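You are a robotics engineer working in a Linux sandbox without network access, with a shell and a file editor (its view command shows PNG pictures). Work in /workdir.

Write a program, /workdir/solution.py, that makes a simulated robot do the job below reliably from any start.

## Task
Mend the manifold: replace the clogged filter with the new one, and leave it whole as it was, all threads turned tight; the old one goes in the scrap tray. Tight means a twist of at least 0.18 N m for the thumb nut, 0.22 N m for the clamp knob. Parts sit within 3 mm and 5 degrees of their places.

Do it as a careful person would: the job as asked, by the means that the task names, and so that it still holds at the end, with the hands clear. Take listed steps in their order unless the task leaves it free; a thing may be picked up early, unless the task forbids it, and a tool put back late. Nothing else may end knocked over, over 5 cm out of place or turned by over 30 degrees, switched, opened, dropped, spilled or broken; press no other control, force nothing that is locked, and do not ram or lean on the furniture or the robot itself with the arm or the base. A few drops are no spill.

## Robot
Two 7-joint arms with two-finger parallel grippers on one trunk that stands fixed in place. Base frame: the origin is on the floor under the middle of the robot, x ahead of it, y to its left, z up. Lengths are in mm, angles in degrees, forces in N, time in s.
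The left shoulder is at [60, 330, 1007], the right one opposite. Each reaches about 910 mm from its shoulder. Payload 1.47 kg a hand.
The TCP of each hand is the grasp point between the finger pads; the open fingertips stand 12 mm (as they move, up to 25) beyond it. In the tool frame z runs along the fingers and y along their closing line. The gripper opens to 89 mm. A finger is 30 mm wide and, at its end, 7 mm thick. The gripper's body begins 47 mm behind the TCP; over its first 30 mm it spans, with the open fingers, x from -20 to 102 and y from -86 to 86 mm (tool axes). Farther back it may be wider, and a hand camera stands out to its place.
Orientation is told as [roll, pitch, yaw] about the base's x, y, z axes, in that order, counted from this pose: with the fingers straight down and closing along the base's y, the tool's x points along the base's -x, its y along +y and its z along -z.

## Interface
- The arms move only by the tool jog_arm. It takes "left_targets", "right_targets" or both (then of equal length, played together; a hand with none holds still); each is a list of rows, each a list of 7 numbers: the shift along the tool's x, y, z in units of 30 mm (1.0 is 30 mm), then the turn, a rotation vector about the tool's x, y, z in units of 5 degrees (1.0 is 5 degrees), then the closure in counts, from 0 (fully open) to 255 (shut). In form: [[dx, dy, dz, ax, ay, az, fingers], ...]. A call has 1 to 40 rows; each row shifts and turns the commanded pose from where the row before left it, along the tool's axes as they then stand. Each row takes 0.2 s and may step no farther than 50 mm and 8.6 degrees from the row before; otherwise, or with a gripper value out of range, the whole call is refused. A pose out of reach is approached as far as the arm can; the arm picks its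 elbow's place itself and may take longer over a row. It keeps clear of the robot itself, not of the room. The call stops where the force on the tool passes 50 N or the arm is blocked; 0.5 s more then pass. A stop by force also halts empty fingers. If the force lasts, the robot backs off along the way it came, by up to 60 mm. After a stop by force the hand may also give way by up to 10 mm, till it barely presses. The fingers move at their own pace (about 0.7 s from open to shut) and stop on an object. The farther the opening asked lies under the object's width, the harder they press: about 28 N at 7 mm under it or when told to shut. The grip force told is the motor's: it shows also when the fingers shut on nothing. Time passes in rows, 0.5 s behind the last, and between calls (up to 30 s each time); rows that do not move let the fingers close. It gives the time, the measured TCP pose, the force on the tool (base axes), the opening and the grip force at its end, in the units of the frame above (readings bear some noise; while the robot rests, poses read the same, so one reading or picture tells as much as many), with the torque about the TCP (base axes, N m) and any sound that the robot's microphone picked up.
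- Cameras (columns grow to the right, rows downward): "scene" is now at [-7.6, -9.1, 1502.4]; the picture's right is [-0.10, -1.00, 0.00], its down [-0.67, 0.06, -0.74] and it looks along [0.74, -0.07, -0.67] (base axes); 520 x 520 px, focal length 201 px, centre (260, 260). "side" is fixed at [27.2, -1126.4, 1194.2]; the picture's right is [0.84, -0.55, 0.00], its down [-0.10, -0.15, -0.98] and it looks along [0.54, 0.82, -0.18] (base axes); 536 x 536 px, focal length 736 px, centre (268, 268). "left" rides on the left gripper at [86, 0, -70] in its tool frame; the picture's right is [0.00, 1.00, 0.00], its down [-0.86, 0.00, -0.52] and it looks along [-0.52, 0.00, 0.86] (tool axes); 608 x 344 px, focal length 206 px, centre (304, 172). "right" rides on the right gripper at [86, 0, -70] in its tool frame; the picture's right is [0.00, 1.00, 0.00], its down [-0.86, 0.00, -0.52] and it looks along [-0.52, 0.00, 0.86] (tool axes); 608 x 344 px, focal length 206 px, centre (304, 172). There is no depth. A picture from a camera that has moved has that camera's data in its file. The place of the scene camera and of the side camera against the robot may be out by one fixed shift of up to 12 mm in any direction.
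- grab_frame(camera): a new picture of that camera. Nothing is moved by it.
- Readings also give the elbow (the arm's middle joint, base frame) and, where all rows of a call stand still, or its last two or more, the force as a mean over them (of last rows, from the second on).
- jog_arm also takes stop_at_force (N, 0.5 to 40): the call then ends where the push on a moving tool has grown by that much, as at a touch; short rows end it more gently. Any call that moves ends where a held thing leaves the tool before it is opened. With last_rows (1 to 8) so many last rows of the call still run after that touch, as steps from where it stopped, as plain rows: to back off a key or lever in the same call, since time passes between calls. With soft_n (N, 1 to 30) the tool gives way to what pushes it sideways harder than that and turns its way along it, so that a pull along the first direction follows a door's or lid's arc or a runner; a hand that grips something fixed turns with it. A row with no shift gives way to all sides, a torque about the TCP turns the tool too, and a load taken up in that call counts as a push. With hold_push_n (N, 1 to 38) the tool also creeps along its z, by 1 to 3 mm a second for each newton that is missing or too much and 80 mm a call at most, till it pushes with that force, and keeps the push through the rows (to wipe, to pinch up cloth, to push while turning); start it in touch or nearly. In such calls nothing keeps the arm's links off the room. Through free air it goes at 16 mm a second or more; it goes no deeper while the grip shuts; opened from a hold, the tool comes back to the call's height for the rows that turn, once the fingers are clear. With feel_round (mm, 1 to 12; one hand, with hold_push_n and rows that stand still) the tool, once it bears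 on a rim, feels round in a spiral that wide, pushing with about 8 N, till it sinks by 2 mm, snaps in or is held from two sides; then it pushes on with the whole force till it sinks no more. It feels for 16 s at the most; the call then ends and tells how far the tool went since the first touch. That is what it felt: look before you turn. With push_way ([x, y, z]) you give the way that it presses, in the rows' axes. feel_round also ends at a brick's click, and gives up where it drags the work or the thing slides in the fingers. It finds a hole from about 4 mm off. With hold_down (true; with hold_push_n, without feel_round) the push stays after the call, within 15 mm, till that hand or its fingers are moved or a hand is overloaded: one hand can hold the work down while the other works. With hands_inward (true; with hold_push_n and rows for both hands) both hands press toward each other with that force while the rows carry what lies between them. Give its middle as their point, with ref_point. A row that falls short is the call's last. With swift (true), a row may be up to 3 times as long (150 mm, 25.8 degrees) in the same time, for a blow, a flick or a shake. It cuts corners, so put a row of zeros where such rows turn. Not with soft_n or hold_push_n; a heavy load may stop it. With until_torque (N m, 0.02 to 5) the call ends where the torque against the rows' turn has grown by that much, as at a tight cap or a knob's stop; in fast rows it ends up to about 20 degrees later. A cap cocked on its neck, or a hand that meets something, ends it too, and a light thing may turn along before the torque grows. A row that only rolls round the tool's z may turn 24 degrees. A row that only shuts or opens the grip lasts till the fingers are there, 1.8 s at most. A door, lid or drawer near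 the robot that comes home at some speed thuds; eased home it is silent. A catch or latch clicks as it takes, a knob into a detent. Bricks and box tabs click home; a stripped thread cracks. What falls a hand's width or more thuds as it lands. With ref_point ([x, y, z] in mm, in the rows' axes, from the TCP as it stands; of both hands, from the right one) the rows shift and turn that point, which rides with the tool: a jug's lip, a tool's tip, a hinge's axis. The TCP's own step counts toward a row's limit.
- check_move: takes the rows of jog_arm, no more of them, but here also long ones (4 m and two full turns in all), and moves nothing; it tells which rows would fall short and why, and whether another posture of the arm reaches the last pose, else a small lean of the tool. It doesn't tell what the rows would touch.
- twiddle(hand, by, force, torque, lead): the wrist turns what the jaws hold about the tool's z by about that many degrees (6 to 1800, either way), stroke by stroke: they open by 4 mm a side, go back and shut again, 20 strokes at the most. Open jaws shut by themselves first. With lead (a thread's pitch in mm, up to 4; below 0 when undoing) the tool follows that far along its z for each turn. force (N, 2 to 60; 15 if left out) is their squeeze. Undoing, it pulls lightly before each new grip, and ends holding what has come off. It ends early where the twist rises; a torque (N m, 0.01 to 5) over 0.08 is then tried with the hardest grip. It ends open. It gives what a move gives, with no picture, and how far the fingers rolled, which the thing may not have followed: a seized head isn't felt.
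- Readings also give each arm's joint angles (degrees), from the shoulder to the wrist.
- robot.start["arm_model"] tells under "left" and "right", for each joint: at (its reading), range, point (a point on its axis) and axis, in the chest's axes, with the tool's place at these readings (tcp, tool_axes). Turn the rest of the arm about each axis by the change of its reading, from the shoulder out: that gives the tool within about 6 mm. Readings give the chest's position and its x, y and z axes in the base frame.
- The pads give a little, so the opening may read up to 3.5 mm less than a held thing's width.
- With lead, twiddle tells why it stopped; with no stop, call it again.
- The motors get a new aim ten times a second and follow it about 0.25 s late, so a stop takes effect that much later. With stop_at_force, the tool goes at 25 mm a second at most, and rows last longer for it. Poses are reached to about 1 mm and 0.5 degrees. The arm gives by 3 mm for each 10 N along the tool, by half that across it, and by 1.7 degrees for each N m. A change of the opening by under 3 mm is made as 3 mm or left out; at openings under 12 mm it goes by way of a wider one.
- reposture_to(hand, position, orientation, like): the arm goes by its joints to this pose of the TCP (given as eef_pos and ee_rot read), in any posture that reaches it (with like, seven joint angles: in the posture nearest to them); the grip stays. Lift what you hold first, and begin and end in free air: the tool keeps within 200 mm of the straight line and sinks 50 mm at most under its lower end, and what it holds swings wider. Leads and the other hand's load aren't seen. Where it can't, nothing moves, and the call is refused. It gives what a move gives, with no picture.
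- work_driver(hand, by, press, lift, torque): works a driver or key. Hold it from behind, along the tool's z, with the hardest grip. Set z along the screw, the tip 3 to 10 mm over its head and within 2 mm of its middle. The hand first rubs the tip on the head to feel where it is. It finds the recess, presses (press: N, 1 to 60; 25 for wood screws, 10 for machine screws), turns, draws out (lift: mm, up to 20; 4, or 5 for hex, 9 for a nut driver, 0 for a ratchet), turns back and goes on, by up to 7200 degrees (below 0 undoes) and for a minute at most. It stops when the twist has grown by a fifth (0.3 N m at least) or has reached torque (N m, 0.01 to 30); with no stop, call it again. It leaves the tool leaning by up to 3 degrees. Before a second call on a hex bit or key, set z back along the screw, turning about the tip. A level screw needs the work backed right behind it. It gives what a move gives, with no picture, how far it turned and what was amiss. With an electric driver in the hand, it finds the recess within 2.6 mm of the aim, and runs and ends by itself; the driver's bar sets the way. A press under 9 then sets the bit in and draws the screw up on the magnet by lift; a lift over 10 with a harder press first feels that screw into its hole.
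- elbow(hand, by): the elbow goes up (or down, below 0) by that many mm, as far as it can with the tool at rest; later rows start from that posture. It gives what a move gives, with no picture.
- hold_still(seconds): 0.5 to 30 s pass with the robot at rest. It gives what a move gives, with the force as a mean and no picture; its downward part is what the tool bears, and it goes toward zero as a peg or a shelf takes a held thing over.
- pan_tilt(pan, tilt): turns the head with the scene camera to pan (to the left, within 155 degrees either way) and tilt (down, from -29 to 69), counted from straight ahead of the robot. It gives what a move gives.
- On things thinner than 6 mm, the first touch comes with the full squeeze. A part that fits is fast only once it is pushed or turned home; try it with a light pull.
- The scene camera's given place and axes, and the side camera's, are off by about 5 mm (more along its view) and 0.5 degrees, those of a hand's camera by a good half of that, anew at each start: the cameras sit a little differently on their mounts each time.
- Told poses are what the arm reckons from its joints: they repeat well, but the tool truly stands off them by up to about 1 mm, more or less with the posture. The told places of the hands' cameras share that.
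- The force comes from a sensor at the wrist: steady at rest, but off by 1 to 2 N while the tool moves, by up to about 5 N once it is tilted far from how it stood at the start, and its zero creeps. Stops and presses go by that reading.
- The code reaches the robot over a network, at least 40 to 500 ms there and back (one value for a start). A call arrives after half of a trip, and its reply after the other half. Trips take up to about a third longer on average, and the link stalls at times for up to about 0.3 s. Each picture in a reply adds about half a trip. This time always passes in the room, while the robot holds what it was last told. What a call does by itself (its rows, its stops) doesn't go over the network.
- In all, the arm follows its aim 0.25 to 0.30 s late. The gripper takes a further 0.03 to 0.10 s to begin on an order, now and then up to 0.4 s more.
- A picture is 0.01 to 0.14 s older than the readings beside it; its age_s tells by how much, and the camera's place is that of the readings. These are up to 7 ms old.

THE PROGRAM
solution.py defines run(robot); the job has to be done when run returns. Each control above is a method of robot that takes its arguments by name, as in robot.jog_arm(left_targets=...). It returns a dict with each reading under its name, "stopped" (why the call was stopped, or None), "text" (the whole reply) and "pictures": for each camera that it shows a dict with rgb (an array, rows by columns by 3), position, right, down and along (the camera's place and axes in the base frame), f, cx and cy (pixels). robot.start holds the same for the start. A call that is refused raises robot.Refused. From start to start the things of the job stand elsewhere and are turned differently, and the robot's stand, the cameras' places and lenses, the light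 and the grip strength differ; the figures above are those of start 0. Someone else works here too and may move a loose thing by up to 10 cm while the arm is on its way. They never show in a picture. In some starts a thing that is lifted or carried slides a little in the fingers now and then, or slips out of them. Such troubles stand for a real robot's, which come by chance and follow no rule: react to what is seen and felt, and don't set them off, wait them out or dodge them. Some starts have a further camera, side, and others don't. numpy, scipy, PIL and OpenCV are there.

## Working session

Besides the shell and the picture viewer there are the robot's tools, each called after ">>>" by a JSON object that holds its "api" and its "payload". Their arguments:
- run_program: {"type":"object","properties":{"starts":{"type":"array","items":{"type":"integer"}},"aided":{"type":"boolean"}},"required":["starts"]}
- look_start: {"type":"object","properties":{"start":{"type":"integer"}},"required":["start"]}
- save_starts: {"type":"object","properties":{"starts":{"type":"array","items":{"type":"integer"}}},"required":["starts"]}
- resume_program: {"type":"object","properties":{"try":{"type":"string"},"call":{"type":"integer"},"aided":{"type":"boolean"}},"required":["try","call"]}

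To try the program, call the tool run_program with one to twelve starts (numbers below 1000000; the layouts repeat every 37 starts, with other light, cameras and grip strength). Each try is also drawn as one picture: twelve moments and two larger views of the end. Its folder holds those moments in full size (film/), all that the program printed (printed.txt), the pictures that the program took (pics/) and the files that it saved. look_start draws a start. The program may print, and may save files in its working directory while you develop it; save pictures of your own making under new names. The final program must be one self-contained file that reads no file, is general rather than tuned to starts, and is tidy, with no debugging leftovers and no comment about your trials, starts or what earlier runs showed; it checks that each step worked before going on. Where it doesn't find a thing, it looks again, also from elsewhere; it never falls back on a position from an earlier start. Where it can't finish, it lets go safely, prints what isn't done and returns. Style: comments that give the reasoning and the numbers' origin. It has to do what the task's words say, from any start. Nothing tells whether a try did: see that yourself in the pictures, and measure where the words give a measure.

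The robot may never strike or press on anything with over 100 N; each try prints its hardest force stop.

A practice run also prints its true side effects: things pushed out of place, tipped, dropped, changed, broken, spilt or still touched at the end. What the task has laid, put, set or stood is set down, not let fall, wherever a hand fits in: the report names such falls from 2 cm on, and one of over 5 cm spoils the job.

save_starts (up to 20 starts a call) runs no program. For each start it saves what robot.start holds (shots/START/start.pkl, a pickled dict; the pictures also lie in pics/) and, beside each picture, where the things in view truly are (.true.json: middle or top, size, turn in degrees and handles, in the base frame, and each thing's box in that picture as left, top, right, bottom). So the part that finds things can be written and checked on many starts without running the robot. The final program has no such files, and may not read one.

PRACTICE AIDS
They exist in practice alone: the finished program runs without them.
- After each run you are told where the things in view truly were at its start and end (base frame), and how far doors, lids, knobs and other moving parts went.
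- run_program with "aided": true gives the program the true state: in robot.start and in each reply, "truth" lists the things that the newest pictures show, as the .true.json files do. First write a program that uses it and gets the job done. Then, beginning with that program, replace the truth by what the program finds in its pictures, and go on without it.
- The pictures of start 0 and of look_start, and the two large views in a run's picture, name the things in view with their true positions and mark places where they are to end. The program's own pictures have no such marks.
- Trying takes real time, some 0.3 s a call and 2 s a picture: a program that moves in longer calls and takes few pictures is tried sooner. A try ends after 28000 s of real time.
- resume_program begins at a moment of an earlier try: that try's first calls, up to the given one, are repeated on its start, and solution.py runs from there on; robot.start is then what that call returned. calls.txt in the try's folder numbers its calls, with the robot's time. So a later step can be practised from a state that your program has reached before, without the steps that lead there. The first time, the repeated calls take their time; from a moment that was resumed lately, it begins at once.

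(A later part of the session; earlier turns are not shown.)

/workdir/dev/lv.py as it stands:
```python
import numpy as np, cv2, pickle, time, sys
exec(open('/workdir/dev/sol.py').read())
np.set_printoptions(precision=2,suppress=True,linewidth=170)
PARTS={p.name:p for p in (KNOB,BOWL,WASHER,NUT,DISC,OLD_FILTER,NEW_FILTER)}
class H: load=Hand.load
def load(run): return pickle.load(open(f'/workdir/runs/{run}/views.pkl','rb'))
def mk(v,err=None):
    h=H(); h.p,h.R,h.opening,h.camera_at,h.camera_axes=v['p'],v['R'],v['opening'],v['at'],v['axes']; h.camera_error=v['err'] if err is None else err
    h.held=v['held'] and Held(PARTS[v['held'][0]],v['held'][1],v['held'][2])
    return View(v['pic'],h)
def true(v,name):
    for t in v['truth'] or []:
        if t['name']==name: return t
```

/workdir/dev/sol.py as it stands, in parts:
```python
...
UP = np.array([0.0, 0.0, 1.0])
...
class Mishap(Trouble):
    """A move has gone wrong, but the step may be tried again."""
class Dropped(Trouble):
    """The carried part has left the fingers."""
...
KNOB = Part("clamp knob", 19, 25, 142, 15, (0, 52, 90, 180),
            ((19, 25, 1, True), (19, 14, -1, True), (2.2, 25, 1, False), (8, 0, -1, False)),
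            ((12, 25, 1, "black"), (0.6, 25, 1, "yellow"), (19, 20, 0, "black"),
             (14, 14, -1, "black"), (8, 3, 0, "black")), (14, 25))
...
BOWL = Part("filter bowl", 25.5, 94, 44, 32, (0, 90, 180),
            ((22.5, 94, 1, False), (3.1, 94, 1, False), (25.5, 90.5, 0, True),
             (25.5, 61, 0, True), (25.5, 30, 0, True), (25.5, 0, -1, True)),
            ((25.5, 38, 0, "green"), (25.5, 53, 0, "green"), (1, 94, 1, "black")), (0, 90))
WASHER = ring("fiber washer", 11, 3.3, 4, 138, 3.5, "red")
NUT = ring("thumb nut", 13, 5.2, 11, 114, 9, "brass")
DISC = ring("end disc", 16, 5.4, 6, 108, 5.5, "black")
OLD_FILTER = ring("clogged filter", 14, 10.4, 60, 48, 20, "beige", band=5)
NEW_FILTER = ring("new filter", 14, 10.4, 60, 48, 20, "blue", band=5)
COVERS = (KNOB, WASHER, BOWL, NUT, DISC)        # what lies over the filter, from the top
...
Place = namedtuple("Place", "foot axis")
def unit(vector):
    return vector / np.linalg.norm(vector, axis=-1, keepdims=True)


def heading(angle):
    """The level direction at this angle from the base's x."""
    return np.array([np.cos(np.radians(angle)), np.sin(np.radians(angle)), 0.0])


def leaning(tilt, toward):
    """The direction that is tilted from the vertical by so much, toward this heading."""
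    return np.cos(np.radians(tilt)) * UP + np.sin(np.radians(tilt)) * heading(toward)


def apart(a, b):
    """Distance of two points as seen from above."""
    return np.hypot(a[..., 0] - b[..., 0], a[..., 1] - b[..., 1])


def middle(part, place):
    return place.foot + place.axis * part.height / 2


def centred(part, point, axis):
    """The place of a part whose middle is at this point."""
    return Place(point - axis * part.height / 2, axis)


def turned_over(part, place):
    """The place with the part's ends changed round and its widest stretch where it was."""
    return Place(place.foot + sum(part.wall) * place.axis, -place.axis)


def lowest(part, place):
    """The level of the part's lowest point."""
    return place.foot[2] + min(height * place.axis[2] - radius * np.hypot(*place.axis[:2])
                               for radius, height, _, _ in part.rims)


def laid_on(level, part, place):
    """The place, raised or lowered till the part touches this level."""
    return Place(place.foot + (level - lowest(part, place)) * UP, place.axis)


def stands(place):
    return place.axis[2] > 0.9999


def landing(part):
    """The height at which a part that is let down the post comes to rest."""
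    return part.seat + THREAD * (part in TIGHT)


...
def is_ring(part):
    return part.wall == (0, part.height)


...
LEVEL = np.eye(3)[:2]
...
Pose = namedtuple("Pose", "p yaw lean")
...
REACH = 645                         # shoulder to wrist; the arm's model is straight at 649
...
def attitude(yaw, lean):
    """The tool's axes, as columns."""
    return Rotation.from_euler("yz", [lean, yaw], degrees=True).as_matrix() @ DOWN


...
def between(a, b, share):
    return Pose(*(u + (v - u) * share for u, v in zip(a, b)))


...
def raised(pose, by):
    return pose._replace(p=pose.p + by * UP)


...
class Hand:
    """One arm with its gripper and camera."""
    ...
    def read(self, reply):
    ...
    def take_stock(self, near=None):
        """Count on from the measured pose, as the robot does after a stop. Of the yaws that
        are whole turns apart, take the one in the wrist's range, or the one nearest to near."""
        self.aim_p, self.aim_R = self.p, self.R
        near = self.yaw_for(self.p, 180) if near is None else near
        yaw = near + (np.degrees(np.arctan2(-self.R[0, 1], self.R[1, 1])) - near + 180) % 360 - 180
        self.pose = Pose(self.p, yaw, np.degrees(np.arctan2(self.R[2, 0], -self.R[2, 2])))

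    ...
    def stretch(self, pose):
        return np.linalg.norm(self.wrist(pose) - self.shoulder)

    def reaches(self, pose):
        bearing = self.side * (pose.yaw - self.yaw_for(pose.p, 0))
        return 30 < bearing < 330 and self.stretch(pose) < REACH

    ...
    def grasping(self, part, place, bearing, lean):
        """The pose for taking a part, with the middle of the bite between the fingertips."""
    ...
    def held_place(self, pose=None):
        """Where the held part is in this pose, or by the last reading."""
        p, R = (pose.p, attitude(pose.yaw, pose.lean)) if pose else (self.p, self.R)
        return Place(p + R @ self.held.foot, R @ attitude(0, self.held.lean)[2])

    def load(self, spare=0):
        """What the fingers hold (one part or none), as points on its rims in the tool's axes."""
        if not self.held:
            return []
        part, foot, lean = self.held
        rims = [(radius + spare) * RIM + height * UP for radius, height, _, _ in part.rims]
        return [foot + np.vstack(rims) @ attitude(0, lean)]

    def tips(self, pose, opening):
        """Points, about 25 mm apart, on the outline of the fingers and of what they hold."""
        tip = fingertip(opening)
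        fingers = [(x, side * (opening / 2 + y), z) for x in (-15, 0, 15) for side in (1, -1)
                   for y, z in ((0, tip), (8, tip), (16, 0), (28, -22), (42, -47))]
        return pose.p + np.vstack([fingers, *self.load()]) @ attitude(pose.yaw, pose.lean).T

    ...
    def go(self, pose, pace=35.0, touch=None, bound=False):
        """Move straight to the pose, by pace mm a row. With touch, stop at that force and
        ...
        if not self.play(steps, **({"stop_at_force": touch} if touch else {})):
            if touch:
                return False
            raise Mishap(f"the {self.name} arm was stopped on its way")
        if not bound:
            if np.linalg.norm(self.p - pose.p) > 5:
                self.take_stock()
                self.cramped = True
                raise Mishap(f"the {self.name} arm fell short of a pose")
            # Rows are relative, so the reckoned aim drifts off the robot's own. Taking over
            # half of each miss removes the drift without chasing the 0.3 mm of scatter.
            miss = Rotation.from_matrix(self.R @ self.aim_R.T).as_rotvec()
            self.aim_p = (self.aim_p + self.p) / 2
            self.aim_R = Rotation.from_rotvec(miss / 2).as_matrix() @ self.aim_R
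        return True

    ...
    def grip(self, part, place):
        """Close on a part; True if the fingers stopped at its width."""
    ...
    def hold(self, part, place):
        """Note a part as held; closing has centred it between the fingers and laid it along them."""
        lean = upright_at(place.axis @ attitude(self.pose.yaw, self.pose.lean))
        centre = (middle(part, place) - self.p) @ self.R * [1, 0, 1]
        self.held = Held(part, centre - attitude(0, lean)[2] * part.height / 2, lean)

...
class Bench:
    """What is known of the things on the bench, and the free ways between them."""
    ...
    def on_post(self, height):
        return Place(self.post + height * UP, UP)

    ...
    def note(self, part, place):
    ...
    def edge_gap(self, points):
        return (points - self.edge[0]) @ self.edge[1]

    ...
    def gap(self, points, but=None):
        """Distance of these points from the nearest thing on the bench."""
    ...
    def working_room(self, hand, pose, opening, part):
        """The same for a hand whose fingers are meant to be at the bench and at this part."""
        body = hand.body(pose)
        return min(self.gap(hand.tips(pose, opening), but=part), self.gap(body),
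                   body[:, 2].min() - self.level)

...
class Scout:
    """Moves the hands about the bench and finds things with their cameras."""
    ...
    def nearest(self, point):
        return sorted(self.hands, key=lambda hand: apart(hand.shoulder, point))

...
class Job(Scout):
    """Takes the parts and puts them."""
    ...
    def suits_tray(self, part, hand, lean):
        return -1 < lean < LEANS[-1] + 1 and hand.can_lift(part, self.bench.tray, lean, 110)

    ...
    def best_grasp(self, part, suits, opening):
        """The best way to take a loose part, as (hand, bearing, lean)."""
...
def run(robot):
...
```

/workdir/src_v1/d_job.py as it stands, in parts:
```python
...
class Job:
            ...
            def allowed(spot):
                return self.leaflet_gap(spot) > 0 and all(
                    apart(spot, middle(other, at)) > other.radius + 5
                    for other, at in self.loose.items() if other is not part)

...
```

View /workdir/runs/082_start1046/film.png

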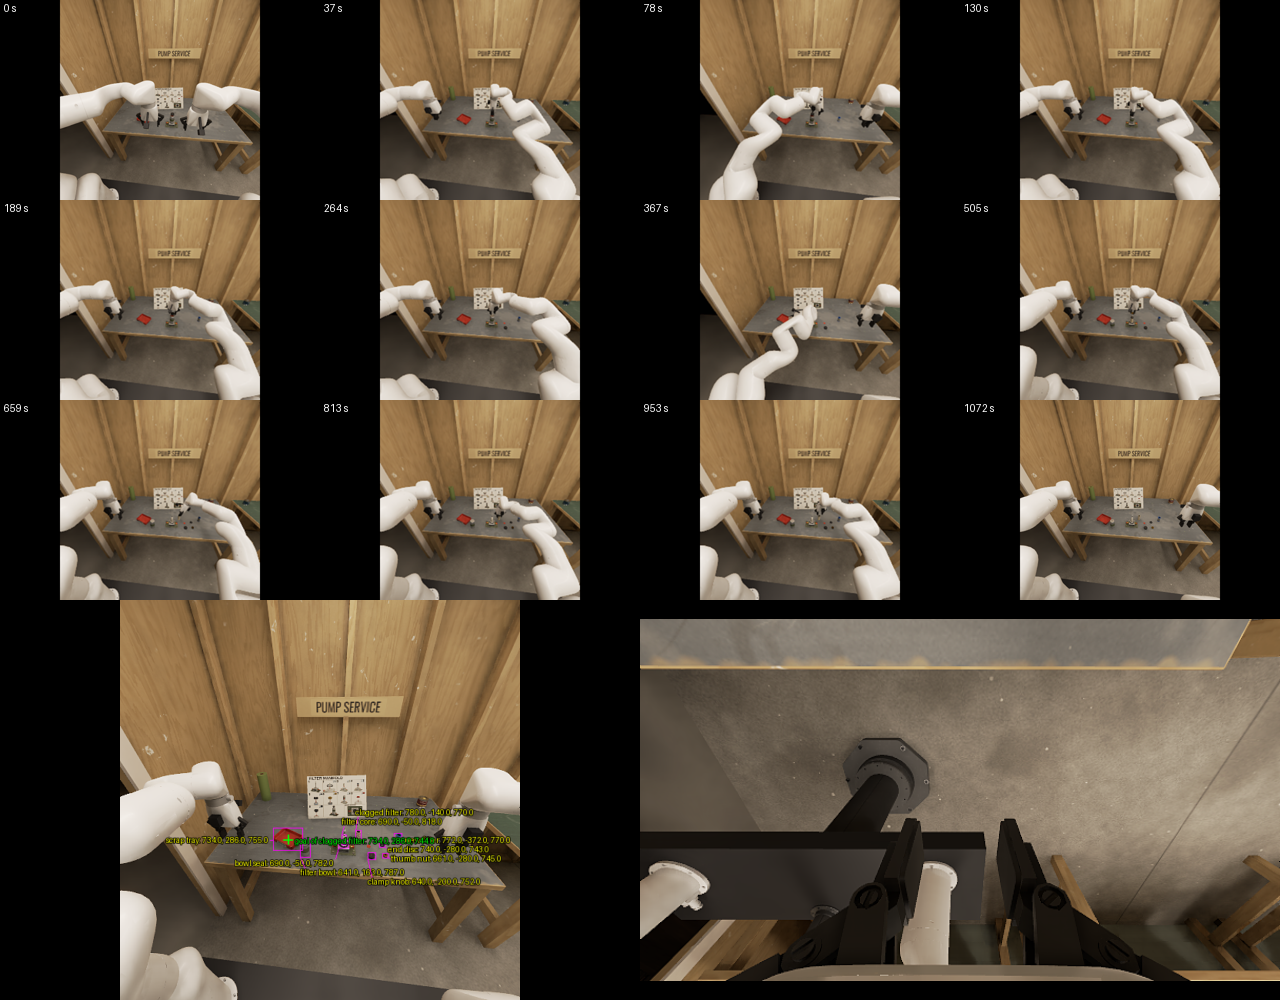

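```bash
cd /workdir && cat src/d_bench.py; sed -n 1,102p src/e_scout.py
```

```text
# ---------------------------------------------------------------------------------------
# Keeping clear

class Bench:
    """What is known of the things on the bench, and the free ways between them."""

    def __init__(self, post, tray, leaflet, edge):
        self.post = post                            # where the post's axis meets the bench
        self.tray = tray                            # middle of the tray's floor
        self.leaflet, self.edge = leaflet, edge     # lines, each as (middle, normal)
        self.stack = {part: part.seat for part in (*COVERS, OLD_FILTER)}    # heights on the post
        self.loose = {}                             # places of the parts that lie elsewhere

    @property
    def level(self):
        return self.post[2]

    def on_post(self, height):
        return Place(self.post + height * UP, UP)

    def place_of(self, part):
        return self.on_post(self.stack[part]) if part in self.stack else self.loose[part]

    def is_stood(self, part):
        """Whether the part stands on the bare bench, where pictures measure it exactly."""
        place = self.loose.get(part)
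        return place is not None and stands(place) and abs(place.foot[2] - self.level) < 0.5

    def in_tray(self, part):
        place = self.place_of(part)
        return (apart(middle(part, place), self.tray) < TRAY_SIZE[1] / 2
                and lowest(part, place) < self.level + TRAY_RIM / 2)

    def forget(self, part):
        self.stack.pop(part, None)
        self.loose.pop(part, None)

    def note(self, part, place):
        self.forget(part)
        if apart(place.foot, self.post) < 3 and stands(place):
            # Pictures give heights to 3 mm; within that, a place where it can rest is meant.
            height = place.foot[2] - self.level
            rest = min(part.seat, landing(part), key=lambda rest: abs(rest - height))
            self.stack[part] = rest if abs(rest - height) < 3 else height
        else:
            self.loose[part] = place

    def presume(self, part, place):
        """Till it is seen again, a part is taken to be right under where it was held, and to
        stand unless it was tilted by over 60 degrees."""
        spot = middle(part, place)
        floor = self.tray[2] if apart(spot, self.tray) < TRAY_SIZE[1] / 2 else self.level
        place = centred(part, spot, UP if place.axis[2] > 0.5 else place.axis)
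        self.note(part, self.on_post(landing(part)) if apart(spot, self.post) < 12
                  else laid_on(floor, part, place))

    def likelier_end(self, part, place):
        """Pictures don't tell a ring's ends apart. Its top is taken to point as it did last;
        failing that, the way it has toppled; and failing that, up."""
        last = self.place_of(part)
        toppled = unit((middle(part, place) - middle(part, last)) * [1, 1, 0] + 0.01 * UP)
        if is_ring(part) and place.axis @ (last.axis + 0.5 * toppled + 0.2 * UP) < 0:
            return turned_over(part, place)
        return place

    def spots(self, view, part, near, span, height, allowed):
        """The allowed spots of the part's colour over the bench, within span of a point."""
        xs, ys = (np.arange(-span, span, 2.0) + c for c in near[:2])
        return spots_of(view, part, xs, ys, self.level + height, lambda spot: (
            self.leaflet_gap(spot) > 0 and self.edge_gap(spot) > -20 and allowed(spot)))

    def is_vacant(self, spot, but):
        return all(apart(spot, middle(part, place)) > part.radius + 5
                   for part, place in self.loose.items() if part is not but)

    def could_lie(self, part, place):
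        """Whether a loose part can be here: not in another's place, nor sunk into the bench or
        the manifold's block (63 mm square), nor up in the air, by more than pictures err."""
        centre, low = middle(part, place), lowest(part, place) - self.level
        if part is WASHER and not stands(place) and apart(centre, self.tray) < TRAY_REACH + 5:
            return False                # a bit of the tray's red wall looks like that
        under = np.append(centre[:2], self.level + low)
        return (self.is_vacant(centre, but=part) and self.leaflet_gap(centre) > 0
                and low > BLOCK_TOP * (apart(centre, self.post) < 48) - 7
                and (low < 7 or self.gap(under[None], but=part) < part.radius))

    def is_in_sight(self, spot, eye, but, over=0):
        """Whether the line to this spot clears all other things that are over this height."""
        line = np.linspace(spot, eye, 40)
        return self.gap(line[line[:, 2] > self.level + over], but) > 0

    def edge_gap(self, points):
        return (points - self.edge[0]) @ self.edge[1]

    def leaflet_gap(self, points):
        """The leaflet is 420 mm wide and 265 mm high, and leans back by 1 in 2."""
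        at, normal = self.leaflet
        height, along = points[..., 2] - self.level, np.array([-normal[1], normal[0], 0])
        return np.maximum.reduce([0.9 * (0.5 * height - (points - at) @ normal),
                                  abs((points - at) @ along) - 215, height - 270])

    def gap(self, points, but=None):
        """Distance of these points from the nearest thing on the bench."""
        # Upright cylinders as (middle of the top, radius): the manifold's plate, its block with
        # the ports, the post (thickened, lest it slip between the points), the tray, the parts.
        things = [(self.post + top * UP, radius) for top, radius in ((10, 82), (BLOCK_TOP, 60), (ROD_TOP, 14))]
        things.append((self.tray + (TRAY_RIM - TRAY_FLOOR) * UP, TRAY_REACH))
        for part in (*self.stack, *self.loose):
            if part is not but:
                foot, axis = self.place_of(part)
                upper = foot + part.radius * np.hypot(*axis[:2]) * UP
                things += [(upper + share * part.height * axis, part.radius) for share in (0, 0.5, 1)]
        tops, radii = (np.array(column) for column in zip(*things))
        gaps = np.maximum(apart(points[:, None], tops) - radii, points[:, 2:] - tops[:, 2])
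        return min(gaps.min(), self.leaflet_gap(points).min())

    def clearance(self, hand, pose):
        """Distance of the hand in this pose, and of what it holds, from everything."""
        points = np.vstack([hand.tips(pose, hand.opening), hand.body(pose)])
        return min(self.gap(points), points[:, 2].min() - self.level)

    def working_room(self, hand, pose, opening, part):
        """The same for a hand whose fingers are meant to be at the bench and at this part."""
        body = hand.body(pose)
        return min(self.gap(hand.tips(pose, opening), but=part), self.gap(body),
                   body[:, 2].min() - self.level)

    def watch(self, hand, pose, opening, part):
        """Gives a test of whether this pose still has its room, after later pictures may have
        shown something moved. A thing's place is seen to 3 mm, and 5 mm of room will do."""
        least = min(self.working_room(hand, pose, opening, part) - 3, 5)
        return lambda: self.working_room(hand, pose, opening, part) > least

    def clear_above(self, hand, pose, room):
        """The pose, raised till it has this much room or the arm's reach ends."""
        while self.clearance(hand, pose) < room and hand.reaches(raised(pose, 5)):
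            pose = raised(pose, 5)
        return pose

    def route(self, hand, goal):
        """Poses that lead up, across and down to the goal, no higher than need be; or None."""
        start = hand.pose
        limit = max(REACH + 2, hand.stretch(start) + 1)

        def climb(pose, level):
            """Straight up as far as the arm reaches, then on up while drawing in."""
            straight = hand.above(pose, level - pose.p[2])
            top = raised(straight, max(level - straight.p[2], 0))
            for _ in range(60):
                if hand.stretch(top) > REACH:
                    top = top._replace(p=top.p + 3 * unit((hand.shoulder - top.p) * [1, 1, 0]))
            return [straight, top]

        def is_free(way, slack):
            path = (between(a, b, share) for a, b in zip(way, way[1:])
                    for share in np.linspace(0, 1, int(sweep(a, b) / 10) + 2))
            # At speed the arm strays by some 10 mm from its line; near the ends it does not.
            return all(hand.stretch(pose) < limit and self.clearance(hand, pose) + slack
                       > min(20, 5 + 0.2 * min(sweep(pose, way[0]), sweep(pose, way[-1])))
                       for pose in path)

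        least = min(start.p[2], goal.p[2])
        if not hand.held and apart(start.p, goal.p) > 80:
            # An empty hand goes over the tallest part, wherever that may have been moved.
            least = max(least, self.level + BOWL.height + 40)
        for slack, level in product((0, 8, 15), np.arange(least, max(least, self.level + 350) + 1, 5)):
            way = climb(start, level) + climb(goal, level)[::-1]
            if is_free(way, slack):
                return way + [goal]
        return None

    def free_spots(self, part, cost):
        """Spots for this part, ordered by the given cost and by their want of room."""
        xs, ys = np.arange(-200, 200, 10.0), np.arange(-500, 500, 10.0)
        spots = self.post + np.stack(np.meshgrid(xs, ys, [0]), -1).reshape(-1, 3)
        # The hand's body sweeps 112 mm round a part and its fingers 55 mm; the body clears
        # whatever is lower than 60 mm. A part that rolls should stay on the bench.
        gaps = [apart(spots, self.post) - 150, apart(spots, self.tray) - 150,
                self.leaflet_gap(spots) - 110, self.edge_gap(spots) - 95]
        for other, place in self.loose.items():
            tallest = max(part.height, other.height)
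            room = 145 if tallest > 60 else 100 if tallest > 30 else 80
            gaps.append(apart(spots, middle(other, place)) - room)
        return spots[np.argsort(cost(spots) - 30 * np.minimum(np.min(gaps, 0), 0))]


# ---------------------------------------------------------------------------------------
# Finding

class Scout:
    """Moves the hands about the bench and finds things with their cameras."""

    def __init__(self, robot):
        self.hands = [Hand(robot, "left"), Hand(robot, "right")]
        self.main = None                # the hand that works at the post
        self.bench = None

    def nearest(self, point):
        return sorted(self.hands, key=lambda hand: apart(hand.shoulder, point))

    def follow_route(self, hand, goal):
        if hand.cramped and not hand.held:
            # Back away as far as the arm still goes, and unwind it high above the bench.
            for pose in self.bench.route(hand, hand.pose._replace(p=hand.home.p)) or []:
                hand.go(pose, bound=True)
            hand.take_posture()
        route = self.bench.route(hand, goal)
        if route is None:
            raise Mishap(f"there is no free way for the {hand.name} hand")
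        for pose in route:
            if sweep(hand.pose, pose) > 0.01:
                # Near the bench a part goes slowly, so that it stays upright if it slips.
                slow = hand.held and max(hand.pose.p[2], pose.p[2]) < self.bench.level + 170
                hand.go(pose, pace=18 if slow else 35)

    def send_home(self, hand):
        if sweep(hand.pose, hand.home) > 10:
            self.follow_route(hand, hand.home)

    def travel(self, hand, goal):
        """Only one hand is over the bench at a time."""
        for other in self.hands:
            if other is not hand:
                self.send_home(other)
        self.follow_route(hand, goal)

    def look(self, hand):
        """Take a picture, and note from it where the loose parts stand now."""
        view = hand.look()
        view.shows = [part for part in list(self.bench.loose)
                      if self.bench.is_stood(part) and self.find(view, part)]
        return view

    def view_of(self, hands, point, distance, bearings=BEARINGS, leans=LEANS, aside=0, part=None):
        """A picture with this point ahead of the fingers, from farther off where there is no
        room; None if none of these hands gets there. If a part is to be seen there, then
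        from where no tall thing hides it, if that can be."""
        bench = self.bench
        for wanted, more, hand, lean, bearing in product((part, None), (0, 50, 110), hands, leans, bearings):
            pose = hand.aimed(point, distance + more, bearing, lean, aside)
            eye = pose.p + attitude(pose.yaw, lean) @ hand.camera_at
            if (hand.reaches(pose) and bench.clearance(hand, pose) >= 8
                    and (wanted is None or bench.is_in_sight(point, eye, but=part, over=BLOCK_TOP))):
                try:
                    self.travel(hand, pose)
                except Mishap as mishap:
                    print(f"Note: {mishap}.")
                    return None
                return self.look(hand)
        return None

    def survey(self):
        """Look down from high up with both hands and find the manifold and what lies about."""
        for hand in self.hands:
            hand.open_to(6)             # shut fingers hide least of the picture
            hand.take_posture()
        views, level = [], None
        xs, ys = np.arange(350, 1000, 3.0), np.arange(-650, 650, 3.0)
        for ahead, inward in ((630, 70), (550, 150), (590, -30)):
            for hand in self.hands:
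                # At a lean of 31 degrees the camera looks straight down.
                hand.go(Pose(hand.shoulder + [ahead, -inward * hand.side, 65], hand.side * 180.0, 31.0))
                views.append(hand.look())
            level = level or bench_height(views)
            found = {part: likeliest(match(view, part, Place(np.append(spot[:2], foot), UP), 20)
                                     for view in views
                                     for spot in spots_of(view, part, xs, ys, foot + part.height))
                     for part, foot in ((KNOB, level + KNOB.seat), (NEW_FILTER, level))}
            tray = find_tray(views, xs, ys, level)
            missing = [part.name for part in found if found[part][0] < SEEN]
            missing += ["scrap tray"] * (tray is None)
            if not missing:
                break
        else:
            raise Trouble("could not find the " + " or the ".join(missing))
        post = found[KNOB][1].foot - KNOB.seat * UP
        self.bench = Bench(post, tray, find_leaflet(views, post, ys), find_edge(views, post, ys))
        self.bench.note(NEW_FILTER, found[NEW_FILTER][1])
        self.main = self.nearest(post)[0]
        for hand in self.nearest(post):
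            self.calibrate(hand)

    def calibrate(self, hand):
        """Find the camera's true mount by looking at the knob from several sides.

        The told mount is off by several mm, and the parts go onto the post with 0.4 mm of
```

```bash
cd /workdir && sed -n 150,240p src/e_scout.py; sed -n 1,60p dev/t_slide.py | head -5; ls dev/*.py | tr '\n' ' '
```

```text
        if hand.go(raised(above, -14), pace=0.7, touch=3):
            raise Trouble("the clamp knob is not where it was seen")
        guess[2], doubt[2] = hand.p[2] - fingertip(hand.opening), 0.1
        hand.go(above)
        if not solve():
            raise Trouble("the pictures of the manifold disagree with each other")
        bench.loose[NEW_FILTER].foot[2] = bench.level
        bench.tray[2] = bench.level + TRAY_FLOOR

    def find(self, view, part):
        """Whether a loose part shows upright, at its last place or moved; notes where."""
        bench, last = self.bench, self.bench.loose[part]
        there, place = match(view, part, last, 8)
        likeness = there
        if there < SEEN:
            # Someone may have moved it by 100 mm. Or else it is merely hidden, so nothing is
            # taken for it that could be a bit of another thing, such as a red port cap.
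            spots = bench.spots(view, part, last.foot, 130, part.patches[0][1],
                                lambda spot: bench.is_in_sight(spot, view.eye, but=part))
            results = (match(view, part, Place(np.append(spot[:2], bench.level), UP), 12 + part.radius)
                       for spot in spots)
            likeness, place = likeliest(r for r in results if bench.is_vacant(r[1].foot, but=part))
        if likeness > SURE:
            bench.note(part, place)
        return there > SEEN or likeness > SURE

    def sight(self, part):
        """Whether a loose part still stands at or near its last place."""
        centre = middle(part, self.bench.loose[part])
        view = self.view_of(self.nearest(centre), centre, 150, leans=LEANS[1:], part=part)
        return view is not None and part in view.shows

    def seen_on_post(self, view, part):
        span = (ROD_TOP - part.seat) / 2 + 3
        return match(view, part, self.bench.on_post((ROD_TOP + part.seat) / 2), span, UP[None])

    def suspects(self, part):
        """Points at which a lost part may be: its last place, and then whatever looks like
        it in pictures from farther and farther round."""
        bench = self.bench
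        last = middle(part, bench.place_of(part))
        yield last
        below = np.append(last[:2], bench.level)
        outlooks = [(below, BEARINGS)]
        outlooks += [(below + reach * heading(angle), BEARINGS[turn:])
                     for reach, turn in ((110, 0), (260, 5)) for angle in (0, 90, 180, 270)]
        for point, bearings in outlooks:
            view = self.view_of(self.nearest(point), point, 200, bearings, LEANS[1:])
            if view:
                spots = bench.spots(view, part, point, 350, (part.radius + part.height / 2) / 2,
                                    lambda spot: bench.is_vacant(spot, but=part))
                results = [fit([view], part, spot, 10 + part.height / 3, bench.level) for spot in spots]
                results.append(self.seen_on_post(view, part))
                for likeness, place in ranked(results):
                    if likeness > 0.4:
                        yield middle(part, place)

    def examine(self, part, centre):
        """Look at this point from two sides; gives (likeness, place) of the part there."""
        views = []
        for side in (-1, 1):
            bearings = sorted(BEARINGS, key=lambda bearing: abs(bearing - 180 - 45 * side))[:5]
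            views.append(self.view_of(self.nearest(centre), centre, 45 + part.height / 2,
                                      bearings, aside=35 * side, part=part))
        if None in views:
            return 0, None
        likeness, place = fit(views, part, centre, 15 + part.height / 4, self.bench.level)
        likeness *= self.bench.could_lie(part, place)
        # On the post a part has but one way to move, which makes that match the surer one.
        (first, upper), (second, lower) = (self.seen_on_post(view, part) for view in views)
        threaded = np.sqrt(first * second)
        if abs(upper.foot[2] - lower.foot[2]) < 4 and threaded > max(likeness - 0.1, FAINT):
            return max(threaded, likeness), Place((upper.foot + lower.foot) / 2, UP)
        return likeness, place

    def locate(self, part, trusting=True):
        """Find a part that is not where it should be, whichever way it lies, and note that.
        If trusting, a faint likeness will do where there is no better."""
        for hand in self.hands:
            hand.open_to(70)
        tried, best = [], (FAINT if trusting else SURE, None)
        for centre in self.suspects(part):
            if all(np.linalg.norm(centre - other) > 12 for other in tried):
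                tried.append(centre)
                best = likeliest([best, self.examine(part, centre)])
                if best[0] > PLAIN:
                    break
        if best[1] is None:
            raise Trouble(f"could not find the {part.name}")
        self.bench.note(part, self.bench.likelier_end(part, best[1]))
exec(open('/workdir/dev/lv.py').read())
import glob,os
n=0
for d in sum((sorted(glob.glob(f'runs/{a}_*')) for a in sys.argv[1:]),[]):
    if not os.path.exists(d+'/views.pkl'): continue
dev/c1.py dev/c2.py dev/c3.py dev/c4.py dev/c5.py dev/c6.py dev/c7.py dev/cal1.py dev/cal2.py dev/cal3.py dev/crop.py dev/drop.py dev/e1.py dev/e2.py dev/ed.py dev/exp_lib.py dev/exp_t2.py dev/exp_t3.py dev/exp_thread.py dev/fit.py dev/held.py dev/hook.py dev/inject.py dev/lib0.py dev/lv.py dev/mkresume.py dev/mont.py dev/mv.py dev/nut.py dev/nut2.py dev/off.py dev/prof.py dev/sheet.py dev/sol.py dev/st.py dev/sv.py dev/t.py dev/t1.py dev/t2.py dev/t3.py dev/t4.py dev/t_exam.py dev/t_fit.py dev/t_like.py dev/t_meas.py dev/t_notice.py dev/t_parts.py dev/t_rematch.py dev/t_slide.py dev/t_survey.py dev/tab.py dev/tw.py dev/tw2.py dev/twl.py dev/verify.py dev/zz.py 
```

```bash
cd /workdir && ls shots | head -50 | tr '\n' ' '; cat > dev/plan_lib.py <<'E'
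import pickle,sys,time
exec(open('/workdir/dev/sol.py').read())
class FakeRobot:
    class Refused(Exception): pass
    def __init__(s): s.start=pickle.load(open('/workdir/shots/0/start.pkl','rb'))
def make(post,tray,leaflet,edge):
    j=Job(FakeRobot()); j.bench=Bench(np.array(post,float),np.array(tray,float),tuple(np.array(x,float) for x in leaflet),tuple(np.array(x,float) for x in edge))
    j.main=j.nearest(j.bench.post)[0]
    for h in j.hands: h.pose=h.home; h.p=h.home.p; h.R=attitude(h.home.yaw,0); h.opening=60
    return j
E
cat > dev/t_plan1.py <<'E'
exec(open('/workdir/dev/plan_lib.py').read())
j=make([689.82,-50.10,739.92],[736.31,288.54,743.92],([979.52,-17,0],[.99,.11,0]),([537.58,61,0],[1,0,0])); b=j.bench
for p,xy in ((KNOB,(640,-200)),(WASHER,(720,-200)),(BOWL,(641,163)),(NUT,(660,-280)),(DISC,(740,-280)),(NEW_FILTER,(772,-372)),(OLD_FILTER,(780,-140))): b.note(p,Place(np.array([*xy,b.level]),UP))
t=time.time(); print(j.best_grasp(OLD_FILTER,j.suits_tray,48),time.time()-t)
h=j.hands[0]
for lean in (20,30,40,50):
    for bearing in (135,150,165,180,195,210,225):
        g=h.grasping(OLD_FILTER,b.loose[OLD_FILTER],bearing,lean)
        print(lean,bearing,h.reaches(g),h.reaches(raised(g,50)),j.suits_tray(OLD_FILTER,h,lean),round(b.working_room(h,g,48,OLD_FILTER),1),end=' | ')
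    print()
E
python3 dev/t_plan1.py
```

```text
0 1 10 11 116 12 120 122 124 13 14 15 153 157 159 16 161 17 18 19 190 196 2 20 21 22 227 23 233 24 25 26 264 27 28 29 3 30 31 32 33 34 35 36 4 42 46 48 5 50 (<__main__.Hand object at 0x7f3564368a50>, 180, 10) 0.06283187866210938
20 135 False False True 19.1 | 20 150 False False True 22.8 | 20 165 False False True 23.3 | 20 180 False False True 23.3 | 20 195 False False True 17.7 | 20 210 False False True 26.1 | 20 225 False False True 23.6 | 
30 135 False False True 12.1 | 30 150 False False True 4.0 | 30 165 False False True 4.0 | 30 180 False False True 4.0 | 30 195 False False True 4.0 | 30 210 False False True 25.5 | 30 225 False False True 22.9 | 
40 135 False False True 10.9 | 40 150 False False True -0.9 | 40 165 True True True -1.2 | 40 180 True True True -0.3 | 40 195 True True True -0.7 | 40 210 False False True 24.1 | 40 225 False False True 22.5 | 
50 135 False False False 12.6 | 50 150 True True False -7.0 | 50 165 True True False -0.9 | 50 180 True True False -4.7 | 50 195 True True False -1.4 | 50 210 True True False 20.1 | 50 225 False False False 20.1 | 
```

```bash
cd /workdir && nproc && free -g | head -2 && sed -n 1,308p src/b_vision.py | grep -n "^def \|^class \|    def \|^[A-Z_, ]* = " && cat > dev/layouts.py <<'E'
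import re,glob,pickle
nums=lambda s:[float(x) for x in re.findall(r'-?\d+\.\d+',s)]
out={}
for f in sorted(glob.glob('/workdir/runs/0[678][0-9]_start10*/trace.txt')):
    t=open(f).read(); n=int(re.search(r'start(\d+)',f)[1])
    m=re.search(r'< survey = None(.*)',t)
    if not m: continue
    sv=nums(m[1]); nf=re.search(r'match view\d+ new filter \S+ at (\[[^]]*\])',t)
    out[n%37]=(sv,nums(nf[1]))
pickle.dump(out,open('/workdir/dev/layouts.pkl','wb')); print(len(out))
for k,(sv,nf) in sorted(out.items()): print(k,[round(x) for x in sv[:2]],[round(x) for x in sv[3:5]],round(sv[6]),round(sv[12]),[round(x) for x in nf],end=' | ')
E
python3 dev/layouts.py
```

```text
2
               total        used        free      shared  buff/cache   available
Mem:               3           0           3           0           0           3
6:def ramp(value, low, high):
10:def sample(image, pixels):
15:class View:
18:    def __init__(self, picture, hand):
57:    def mount(self, error):
63:    def project(self, points):
67:    def scale(self, point):
71:    def outside_hand(self, shape):
85:    def from_above(self, image, xs, ys, z):
91:class Shape:
94:    def __init__(self, view, part, place):
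101:        def circle(radius, height, face, wall):
123:    def edges(self, shifts):
130:    def likeness(self, shifts):
138:    def sharpness(self, shifts):
144:def lattice(directions, span, step):
150:LEVEL = np.eye(3)[:2]
152:FAINT, SEEN, SURE, PLAIN = 0.45, 0.55, 0.62, 0.7
155:def ranked(results):
160:def likeliest(results):
164:def match(view, part, place, span, directions=LEVEL):
176:def fit(views, part, centre, span, level):
181:    def settle(centre, axis, span, depth):
191:    def refine(guess):
200:    def lay(axis):
231:def spots_of(view, part, xs, ys, z, allowed=lambda spot: True):
242:def bench_height(views):
248:    def agreement(z):
259:def strongest_line(evidence, xs, ys, length):
275:def find_tray(views, xs, ys, level):
293:def find_leaflet(views, post, ys):
303:def find_edge(views, post, ys):
37
0 [690, -99] [746, 184] 891 532 [568, -179, 740] | 1 [640, -100] [649, 105] 881 482 [604, -435, 740] | 2 [690, -150] [647, 68] 962 532 [717, -305, 736] | 3 [639, -150] [612, 210] 824 478 [697, -482, 728] | 4 [640, -100] [690, 252] 827 482 [669, -236, 744] | 5 [640, 50] [665, 414] 786 486 [718, -48, 740] | 6 [640, -50] [707, 154] 901 484 [538, -172, 744] | 7 [690, -100] [748, 127] 969 536 [624, -395, 744] | 8 [640, -150] [626, 180] 849 482 [641, -261, 744] | 9 [640, 50] [570, 350] 927 483 [710, -314, 732] | 10 [690, -50] [736, 289] 980 538 [777, -376, 736] | 11 [640, 50] [610, 276] 942 484 [574, -51, 736] | 12 [690, -50] [680, 162] 981 535 [773, -392, 744] | 13 [640, 50] [656, 344] 796 482 [675, -106, 740] | 14 [640, 50] [801, 379] 784 482 [579, -83, 740] | 15 [640, 0] [664, 266] 776 482 [702, -278, 740] | 16 [640, -100] [675, 146] 838 484 [744, -312, 740] | 17 [690, 50] [727, 388] 944 533 [684, -113, 740] | 18 [640, -50] [710, 250] 803 480 [717, -431, 744] | 19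 [690, -150] [637, 156] 878 533 [871, -345, 736] | 20 [640, -150] [617, 216] 790 483 [717, -25, 736] | 21 [639, -150] [638, 170] 819 485 [649, -501, 744] | 22 [640, -150] [650, 106] 904 481 [627, -446, 732] | 23 [640, -50] [690, 300] 785 478 [632, -228, 736] | 24 [640, -49] [749, 290] 921 483 [602, -426, 744] | 25 [640, -100] [612, 100] 889 483 [651, -291, 736] | 26 [639, -50] [662, 284] 827 483 [726, -221, 740] | 27 [640, 0] [780, 328] 838 485 [675, -270, 744] | 28 [640, 0] [692, 294] 877 476 [667, -218, 732] | 29 [689, -100] [707, 246] 812 533 [605, -179, 744] | 30 [640, -100] [721, 230] 907 484 [663, -280, 744] | 31 [640, -50] [617, 267] 888 487 [683, -312, 752] | 32 [640, -151] [680, 172] 821 486 [562, -297, 736] | 33 [640, -99] [684, 160] 921 486 [539, -200, 740] | 34 [640, -51] [820, 252] 819 481 [527, -67, 740] | 35 [640, -51] [686, 217] 858 481 [744, -269, 736] | 36 [640, -50] [737, 228] 846 484 [530, -186, 744] | 
```

```bash
cd /workdir && cat > dev/mc.py <<'E'
"""Planning-only Monte Carlo: the real Job logic over an abstract world. mc.py first count [slip] [move] [-v]"""
import os; os.environ['OMP_NUM_THREADS']=os.environ['OPENBLAS_NUM_THREADS']='1'
import pickle,sys,time,io,contextlib
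exec(open(os.environ.get('SOL','/workdir/dev/sol.py')).read())
START=pickle.load(open('/workdir/shots/0/start.pkl','rb')); LAY=pickle.load(open('/workdir/dev/layouts.pkl','rb'))
V='-v' in sys.argv; args=[a for a in sys.argv[1:] if a!='-v']
PS,PM=(float(args[2]) if len(args)>2 else .12),(float(args[3]) if len(args)>3 else .15)
class R_:
    class Refused(Exception): pass
    start=START
class W: pass
def log(*a):
    W.log.append(' '.join(str(np.round(x,1).tolist()) if isinstance(x,np.ndarray) else str(x) for x in a))
def tb():
    b=Bench(W.b.post,W.tray,W.b.leaflet,W.b.edge); b.stack={p:p.seat for p in W.stack}; b.loose=dict(W.loose); return b
def true_place(p): return W.b.on_post(p.seat) if p in W.stack else W.loose.get(p)
def free(p,pl,room):
    b=tb(); pts=np.array([pl.foot+s*p.height*pl.axis for s in (0,.5,1)]); pts[:,2]=b.level
    return b.gap(pts,but=p)>p.radius+room and b.edge_gap(pts).min()>p.radius+5 and abs(pts[:,1]).max()<640
def settle(p,c,tilt,toward):
    ax=UP if tilt==0 else -UP if tilt==180 else leaning(tilt,toward)
    floor=W.tray[2] if apart(c,W.tray)<50 else W.b.level
    return laid_on(floor,p,centred(p,c,ax))
def fall(p,pl):
    h=max(lowest(p,pl)-W.b.level,0); c=middle(p,pl); r=W.rng
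    for k in range(999):
        flat=p.height<p.radius
        tilt=0 if r.random()<(0.7 if h<60 else 0.25) else r.choice([t for t in p.rests if not(flat and t==90 and r.random()<.8)])
        q=settle(p,c+np.append(r.normal(0,(5 if tilt==0 else 15)+.25*h+k*.3,2),0),tilt,r.uniform(0,360))
        if free(p,q,1): W.loose[p]=q; log('FELL',p.name,middle(p,q),q.axis); return
def move_something():
    r=W.rng; ps=[p for p,q in W.loose.items() if apart(q.foot,W.tray)>60]
    if not ps: return
    p=ps[r.integers(len(ps))] if r.random()<.5 or W.part not in ps else W.part
    for k in range(50):
        q=Place(W.loose[p].foot+r.uniform(30,100)*heading(r.uniform(0,360)),W.loose[p].axis)
        if free(p,q,15): W.loose[p]=q; log('MOVED',p.name,q.foot); return
def h_play(s,steps,**o): s.p,s.R=s.aim_p,s.aim_R; return True
def h_go(s,pose,pace=35,touch=None,bound=False):
    a=s.pose; W.moves+=1
    if s.stretch(pose)>REACH+6 and not bound: s.take_stock(); s.cramped=True; raise Mishap('fell short')
    stop=False
    if touch and s.held and pose.p[2]<a.p[2]:
        pl=s.held_place(pose); c=middle(s.held.part,pl)
        floor=W.b.level+landing(s.held.part) if apart(c,W.b.post)<12 else W.tray[2] if apart(c,W.tray)<55 else W.b.level
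        low=min(lowest(s.held.part,pl),s.tips(pose,s.opening)[:,2].min())
        if low<floor: pose=raised(pose,floor-low); stop=True
    s.pose=pose; s.aim_p=s.p=pose.p; s.aim_R=s.R=attitude(pose.yaw,pose.lean)
    if s.held and not touch and W.rng.random()<W.slip*np.linalg.norm(pose.p-a.p)/400:
        pl=s.held_place(between(a,pose,W.rng.random())); part=s.held.part
        if apart(middle(part,pl),W.b.post)>20:
            d=Dropped(s,part,s.held_place()); s.held=None; W.inhand=None; fall(part,pl); raise d
    return not stop
def h_open(s,o):
    if W.inhand and W.inhand[0] is s:
        p=s.held.part; pl=s.held_place(); c=middle(p,pl); W.inhand=None
        if apart(c,W.b.post)<12: W.stack.append(p)
        else:
            t=np.degrees(np.arccos(np.clip(pl.axis[2],-1,1))); tilt=min(p.rests,key=lambda x:abs(x-t)+(20 if x==90 and p.height<p.radius else 0))
            W.loose[p]=q=settle(p,c+np.append(W.rng.normal(0,1.5,2),0),tilt,np.degrees(np.arctan2(pl.axis[1],pl.axis[0])))
            if not (apart(c,W.tray)<50 or free(p,q,0)): log('CLASH',p.name,c); W.clash+=1
        log('put',s.name,p.name,c,'lean',round(s.pose.lean))
    s.held=None; s.opening=o
def h_grip(s,p,place):
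    t=true_place(p); s.opening=2*p.radius
    if t is None or np.linalg.norm(middle(p,t)-middle(p,place))>10: log('missed',p.name); return False
    s.hold(p,place); W.inhand=(s,p); W.stack.remove(p) if p in W.stack else W.loose.pop(p)
    log('took',s.name,p.name,middle(p,place),'lean',round(s.pose.lean),'upright at',s.held.lean); return True
class FV:
    def __init__(s,h): s.hand=h; s.eye=h.p+h.R@h.camera_at; s.ax=h.R@h.camera_axes
    def sees(s,c):
        d=(c-s.eye)@s.ax; return d[2]>0 and abs(d[0]/d[2])<1.35 and abs(d[1]/d[2])<.75 and np.linalg.norm(d)<520
Hand.play,Hand.go,Hand.open_to,Hand.grip=h_play,h_go,h_open,h_grip
Hand.look=lambda s:FV(s); Hand.take_posture=lambda s:(setattr(s,'cramped',False),s.go(Pose(s.shoulder+[440,-50*s.side,95],s.side*90.,0.)))
def match(view,p,place,span,directions=LEVEL):
    t=true_place(p)
    if t is None or not view.sees(middle(p,t)): return 0.,place
    if is_ring(p) and t.axis[2]<-.99: t=turned_over(p,t)
    d=t.foot-place.foot; along=d@directions.T
    return (.85,Place(t.foot.copy(),UP)) if stands(t) and np.abs(along).max()<span and np.linalg.norm(d-along@directions)<4.5 else (0.,place)
def fit(views,p,c,span,level):
    t=true_place(p)
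    if t is not None and p not in W.stack and all(v.sees(middle(p,t)) for v in views) and apart(middle(p,t),c)<span+5:
        return .85,(turned_over(p,t) if is_ring(p) and t.axis[2]<-.99 else t)
    return 0.,centred(p,c,leaning(90,0))
def spots_of(view,p,xs,ys,z,allowed=lambda s:True):
    t=true_place(p)
    if t is None: return []
    c=middle(p,t); s=np.append(c[:2],z)
    return [s] if view.sees(c) and xs[0]<c[0]<xs[-1] and ys[0]<c[1]<ys[-1] and allowed(s) else []
def find_tray(*a): return W.tray.copy()
Job.seen_in_hand=lambda s,v:0.
Job.unscrew=lambda s,h,p:h.grip(p,s.bench.on_post(p.seat))
Job.screw_tight=lambda s,h,p:True
_tr=Scout.travel
def travel(s,h,g):
    if not h.held and W.rng.random()<W.move/8: move_something()
    return _tr(s,h,g)
Scout.travel=travel
_br=Job.bring
def bring(s,p,su,put): W.part=p; log('BRING',p.name); return _br(s,p,su,put)
Job.bring=bring
def survey(s):
    s.bench=W.b; s.main=s.nearest(W.b.post)[0]
    for h in s.hands: h.opening=60; h.go(h.home)
Job.survey=survey
def trial(seed):
    r=W.rng=np.random.default_rng(seed); sv,nf=LAY[seed%37]; a=np.array(sv); lvl=a[2]
    W.b=Bench(a[:3],a[3:6].copy(),(a[6:9],unit(a[9:12])),(a[12:15],a[15:18])); W.tray=a[3:6].copy()
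    W.stack=[OLD_FILTER,*COVERS[::-1]]; W.loose={NEW_FILTER:Place(np.array([*nf[:2],lvl]),UP)}; W.b.note(NEW_FILTER,W.loose[NEW_FILTER])
    W.inhand=None; W.log=[]; W.slip,W.move,W.moves,W.clash=PS,PM,0,0
    class O:
        def write(s,t): t.strip() and W.log.append('>> '+t)
        def flush(s): pass
    t=time.time()
    with contextlib.redirect_stdout(O()): run(R_())
    ok=W.stack==[NEW_FILTER,*COVERS[::-1]] and apart(W.loose[OLD_FILTER].foot,W.tray)<55
    n=lambda w:sum(w in l for l in W.log)
    print(seed,'ok' if ok else 'FAIL',f"fell {n('FELL')} moved {n('MOVED')} took {n('took')} missed {n('missed')} clash {W.clash} mishap {n('Note')-n('slipped')} {time.time()-t:.0f}s",'' if ok else [l for l in W.log if 'Stopped' in l],flush=True)
    if V: print('\n'.join(W.log))
for seed in range(int(args[0]),int(args[0])+int(args[1])): trial(seed)
E
cp dev/sol.py /tmp/sol_old.py; timeout 300 python3 dev/mc.py 10 1 -v | cut -c1-150
```

```text
10 FAIL fell 0 moved 1 took 17 missed 0 clash 0 mishap 0 12s ['>> Stopped: could not handle the clogged filter.']
BRING clamp knob
took right clamp knob [689.8, -50.1, 894.4] lean 0 upright at 0.0
put right clamp knob [639.8, -200.1, 752.4] lean 0
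BRING fiber washer
took right fiber washer [689.8, -50.1, 879.9] lean 0 upright at 0.0
put right fiber washer [719.8, -200.1, 741.9] lean 0
BRING filter bowl
took right filter bowl [689.8, -50.1, 830.9] lean 10 upright at 10.0
put right filter bowl [639.8, 99.9, 786.9] lean 10
BRING thumb nut
took right thumb nut [689.8, -50.1, 859.4] lean 0 upright at 0.0
put right thumb nut [639.8, -280.1, 745.4] lean 0
BRING end disc
took right end disc [689.8, -50.1, 850.9] lean 0 upright at 0.0
put right end disc [729.8, -280.1, 742.9] lean 0
BRING clogged filter
took right clogged filter [689.8, -50.1, 817.9] lean 10 upright at 10.0
put right clogged filter [779.8, -140.1, 769.9] lean 10
took right clogged filter [780.2, -139.2, 769.9] lean 10 upright at 10.0
put right clogged filter [779.8, -140.1, 769.9] lean 10
took right clogged filter [779.1, -138.4, 769.9] lean 10 upright at 10.0
put right clogged filter [779.8, -140.1, 769.9] lean 10
took right clogged filter [780.6, -140.6, 769.9] lean 10 upright at 10.0
put right clogged filter [779.8, -140.1, 769.9] lean 10
took right clogged filter [780.2, -141.1, 769.9] lean 10 upright at 10.0
put right clogged filter [779.8, -140.1, 769.9] lean 10
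took right clogged filter [776.7, -140.5, 769.9] lean 10 upright at 10.0
put right clogged filter [779.8, -140.1, 769.9] lean 10
took right clogged filter [779.3, -139.2, 769.9] lean 10 upright at 10.0
put right clogged filter [779.8, -140.1, 769.9] lean 10
took right clogged filter [779.1, -140.4, 769.9] lean 10 upright at 10.0
put right clogged filter [779.8, -140.1, 769.9] lean 10
took right clogged filter [781.5, -142.4, 769.9] lean 10 upright at 10.0
put right clogged filter [779.8, -140.1, 769.9] lean 10
MOVED end disc [765.5, -234.8, 739.9]
took right clogged filter [778.6, -138.9, 769.9] lean 10 upright at 10.0
put right clogged filter [779.8, -140.1, 769.9] lean 10
took right clogged filter [779.7, -138.6, 769.9] lean 10 upright at 10.0
put right clogged filter [779.8, -140.1, 769.9] lean 10
took right clogged filter [782.9, -139.4, 769.9] lean 10 upright at 10.0
put right clogged filter [779.8, -140.1, 769.9] lean 10
>> Stopped: could not handle the clogged filter.
>> Not done: put the clogged filter in the scrap tray; fit the new filter; fit the end disc; fit the thumb nut; fit the filter bowl; fit the fiber was
```

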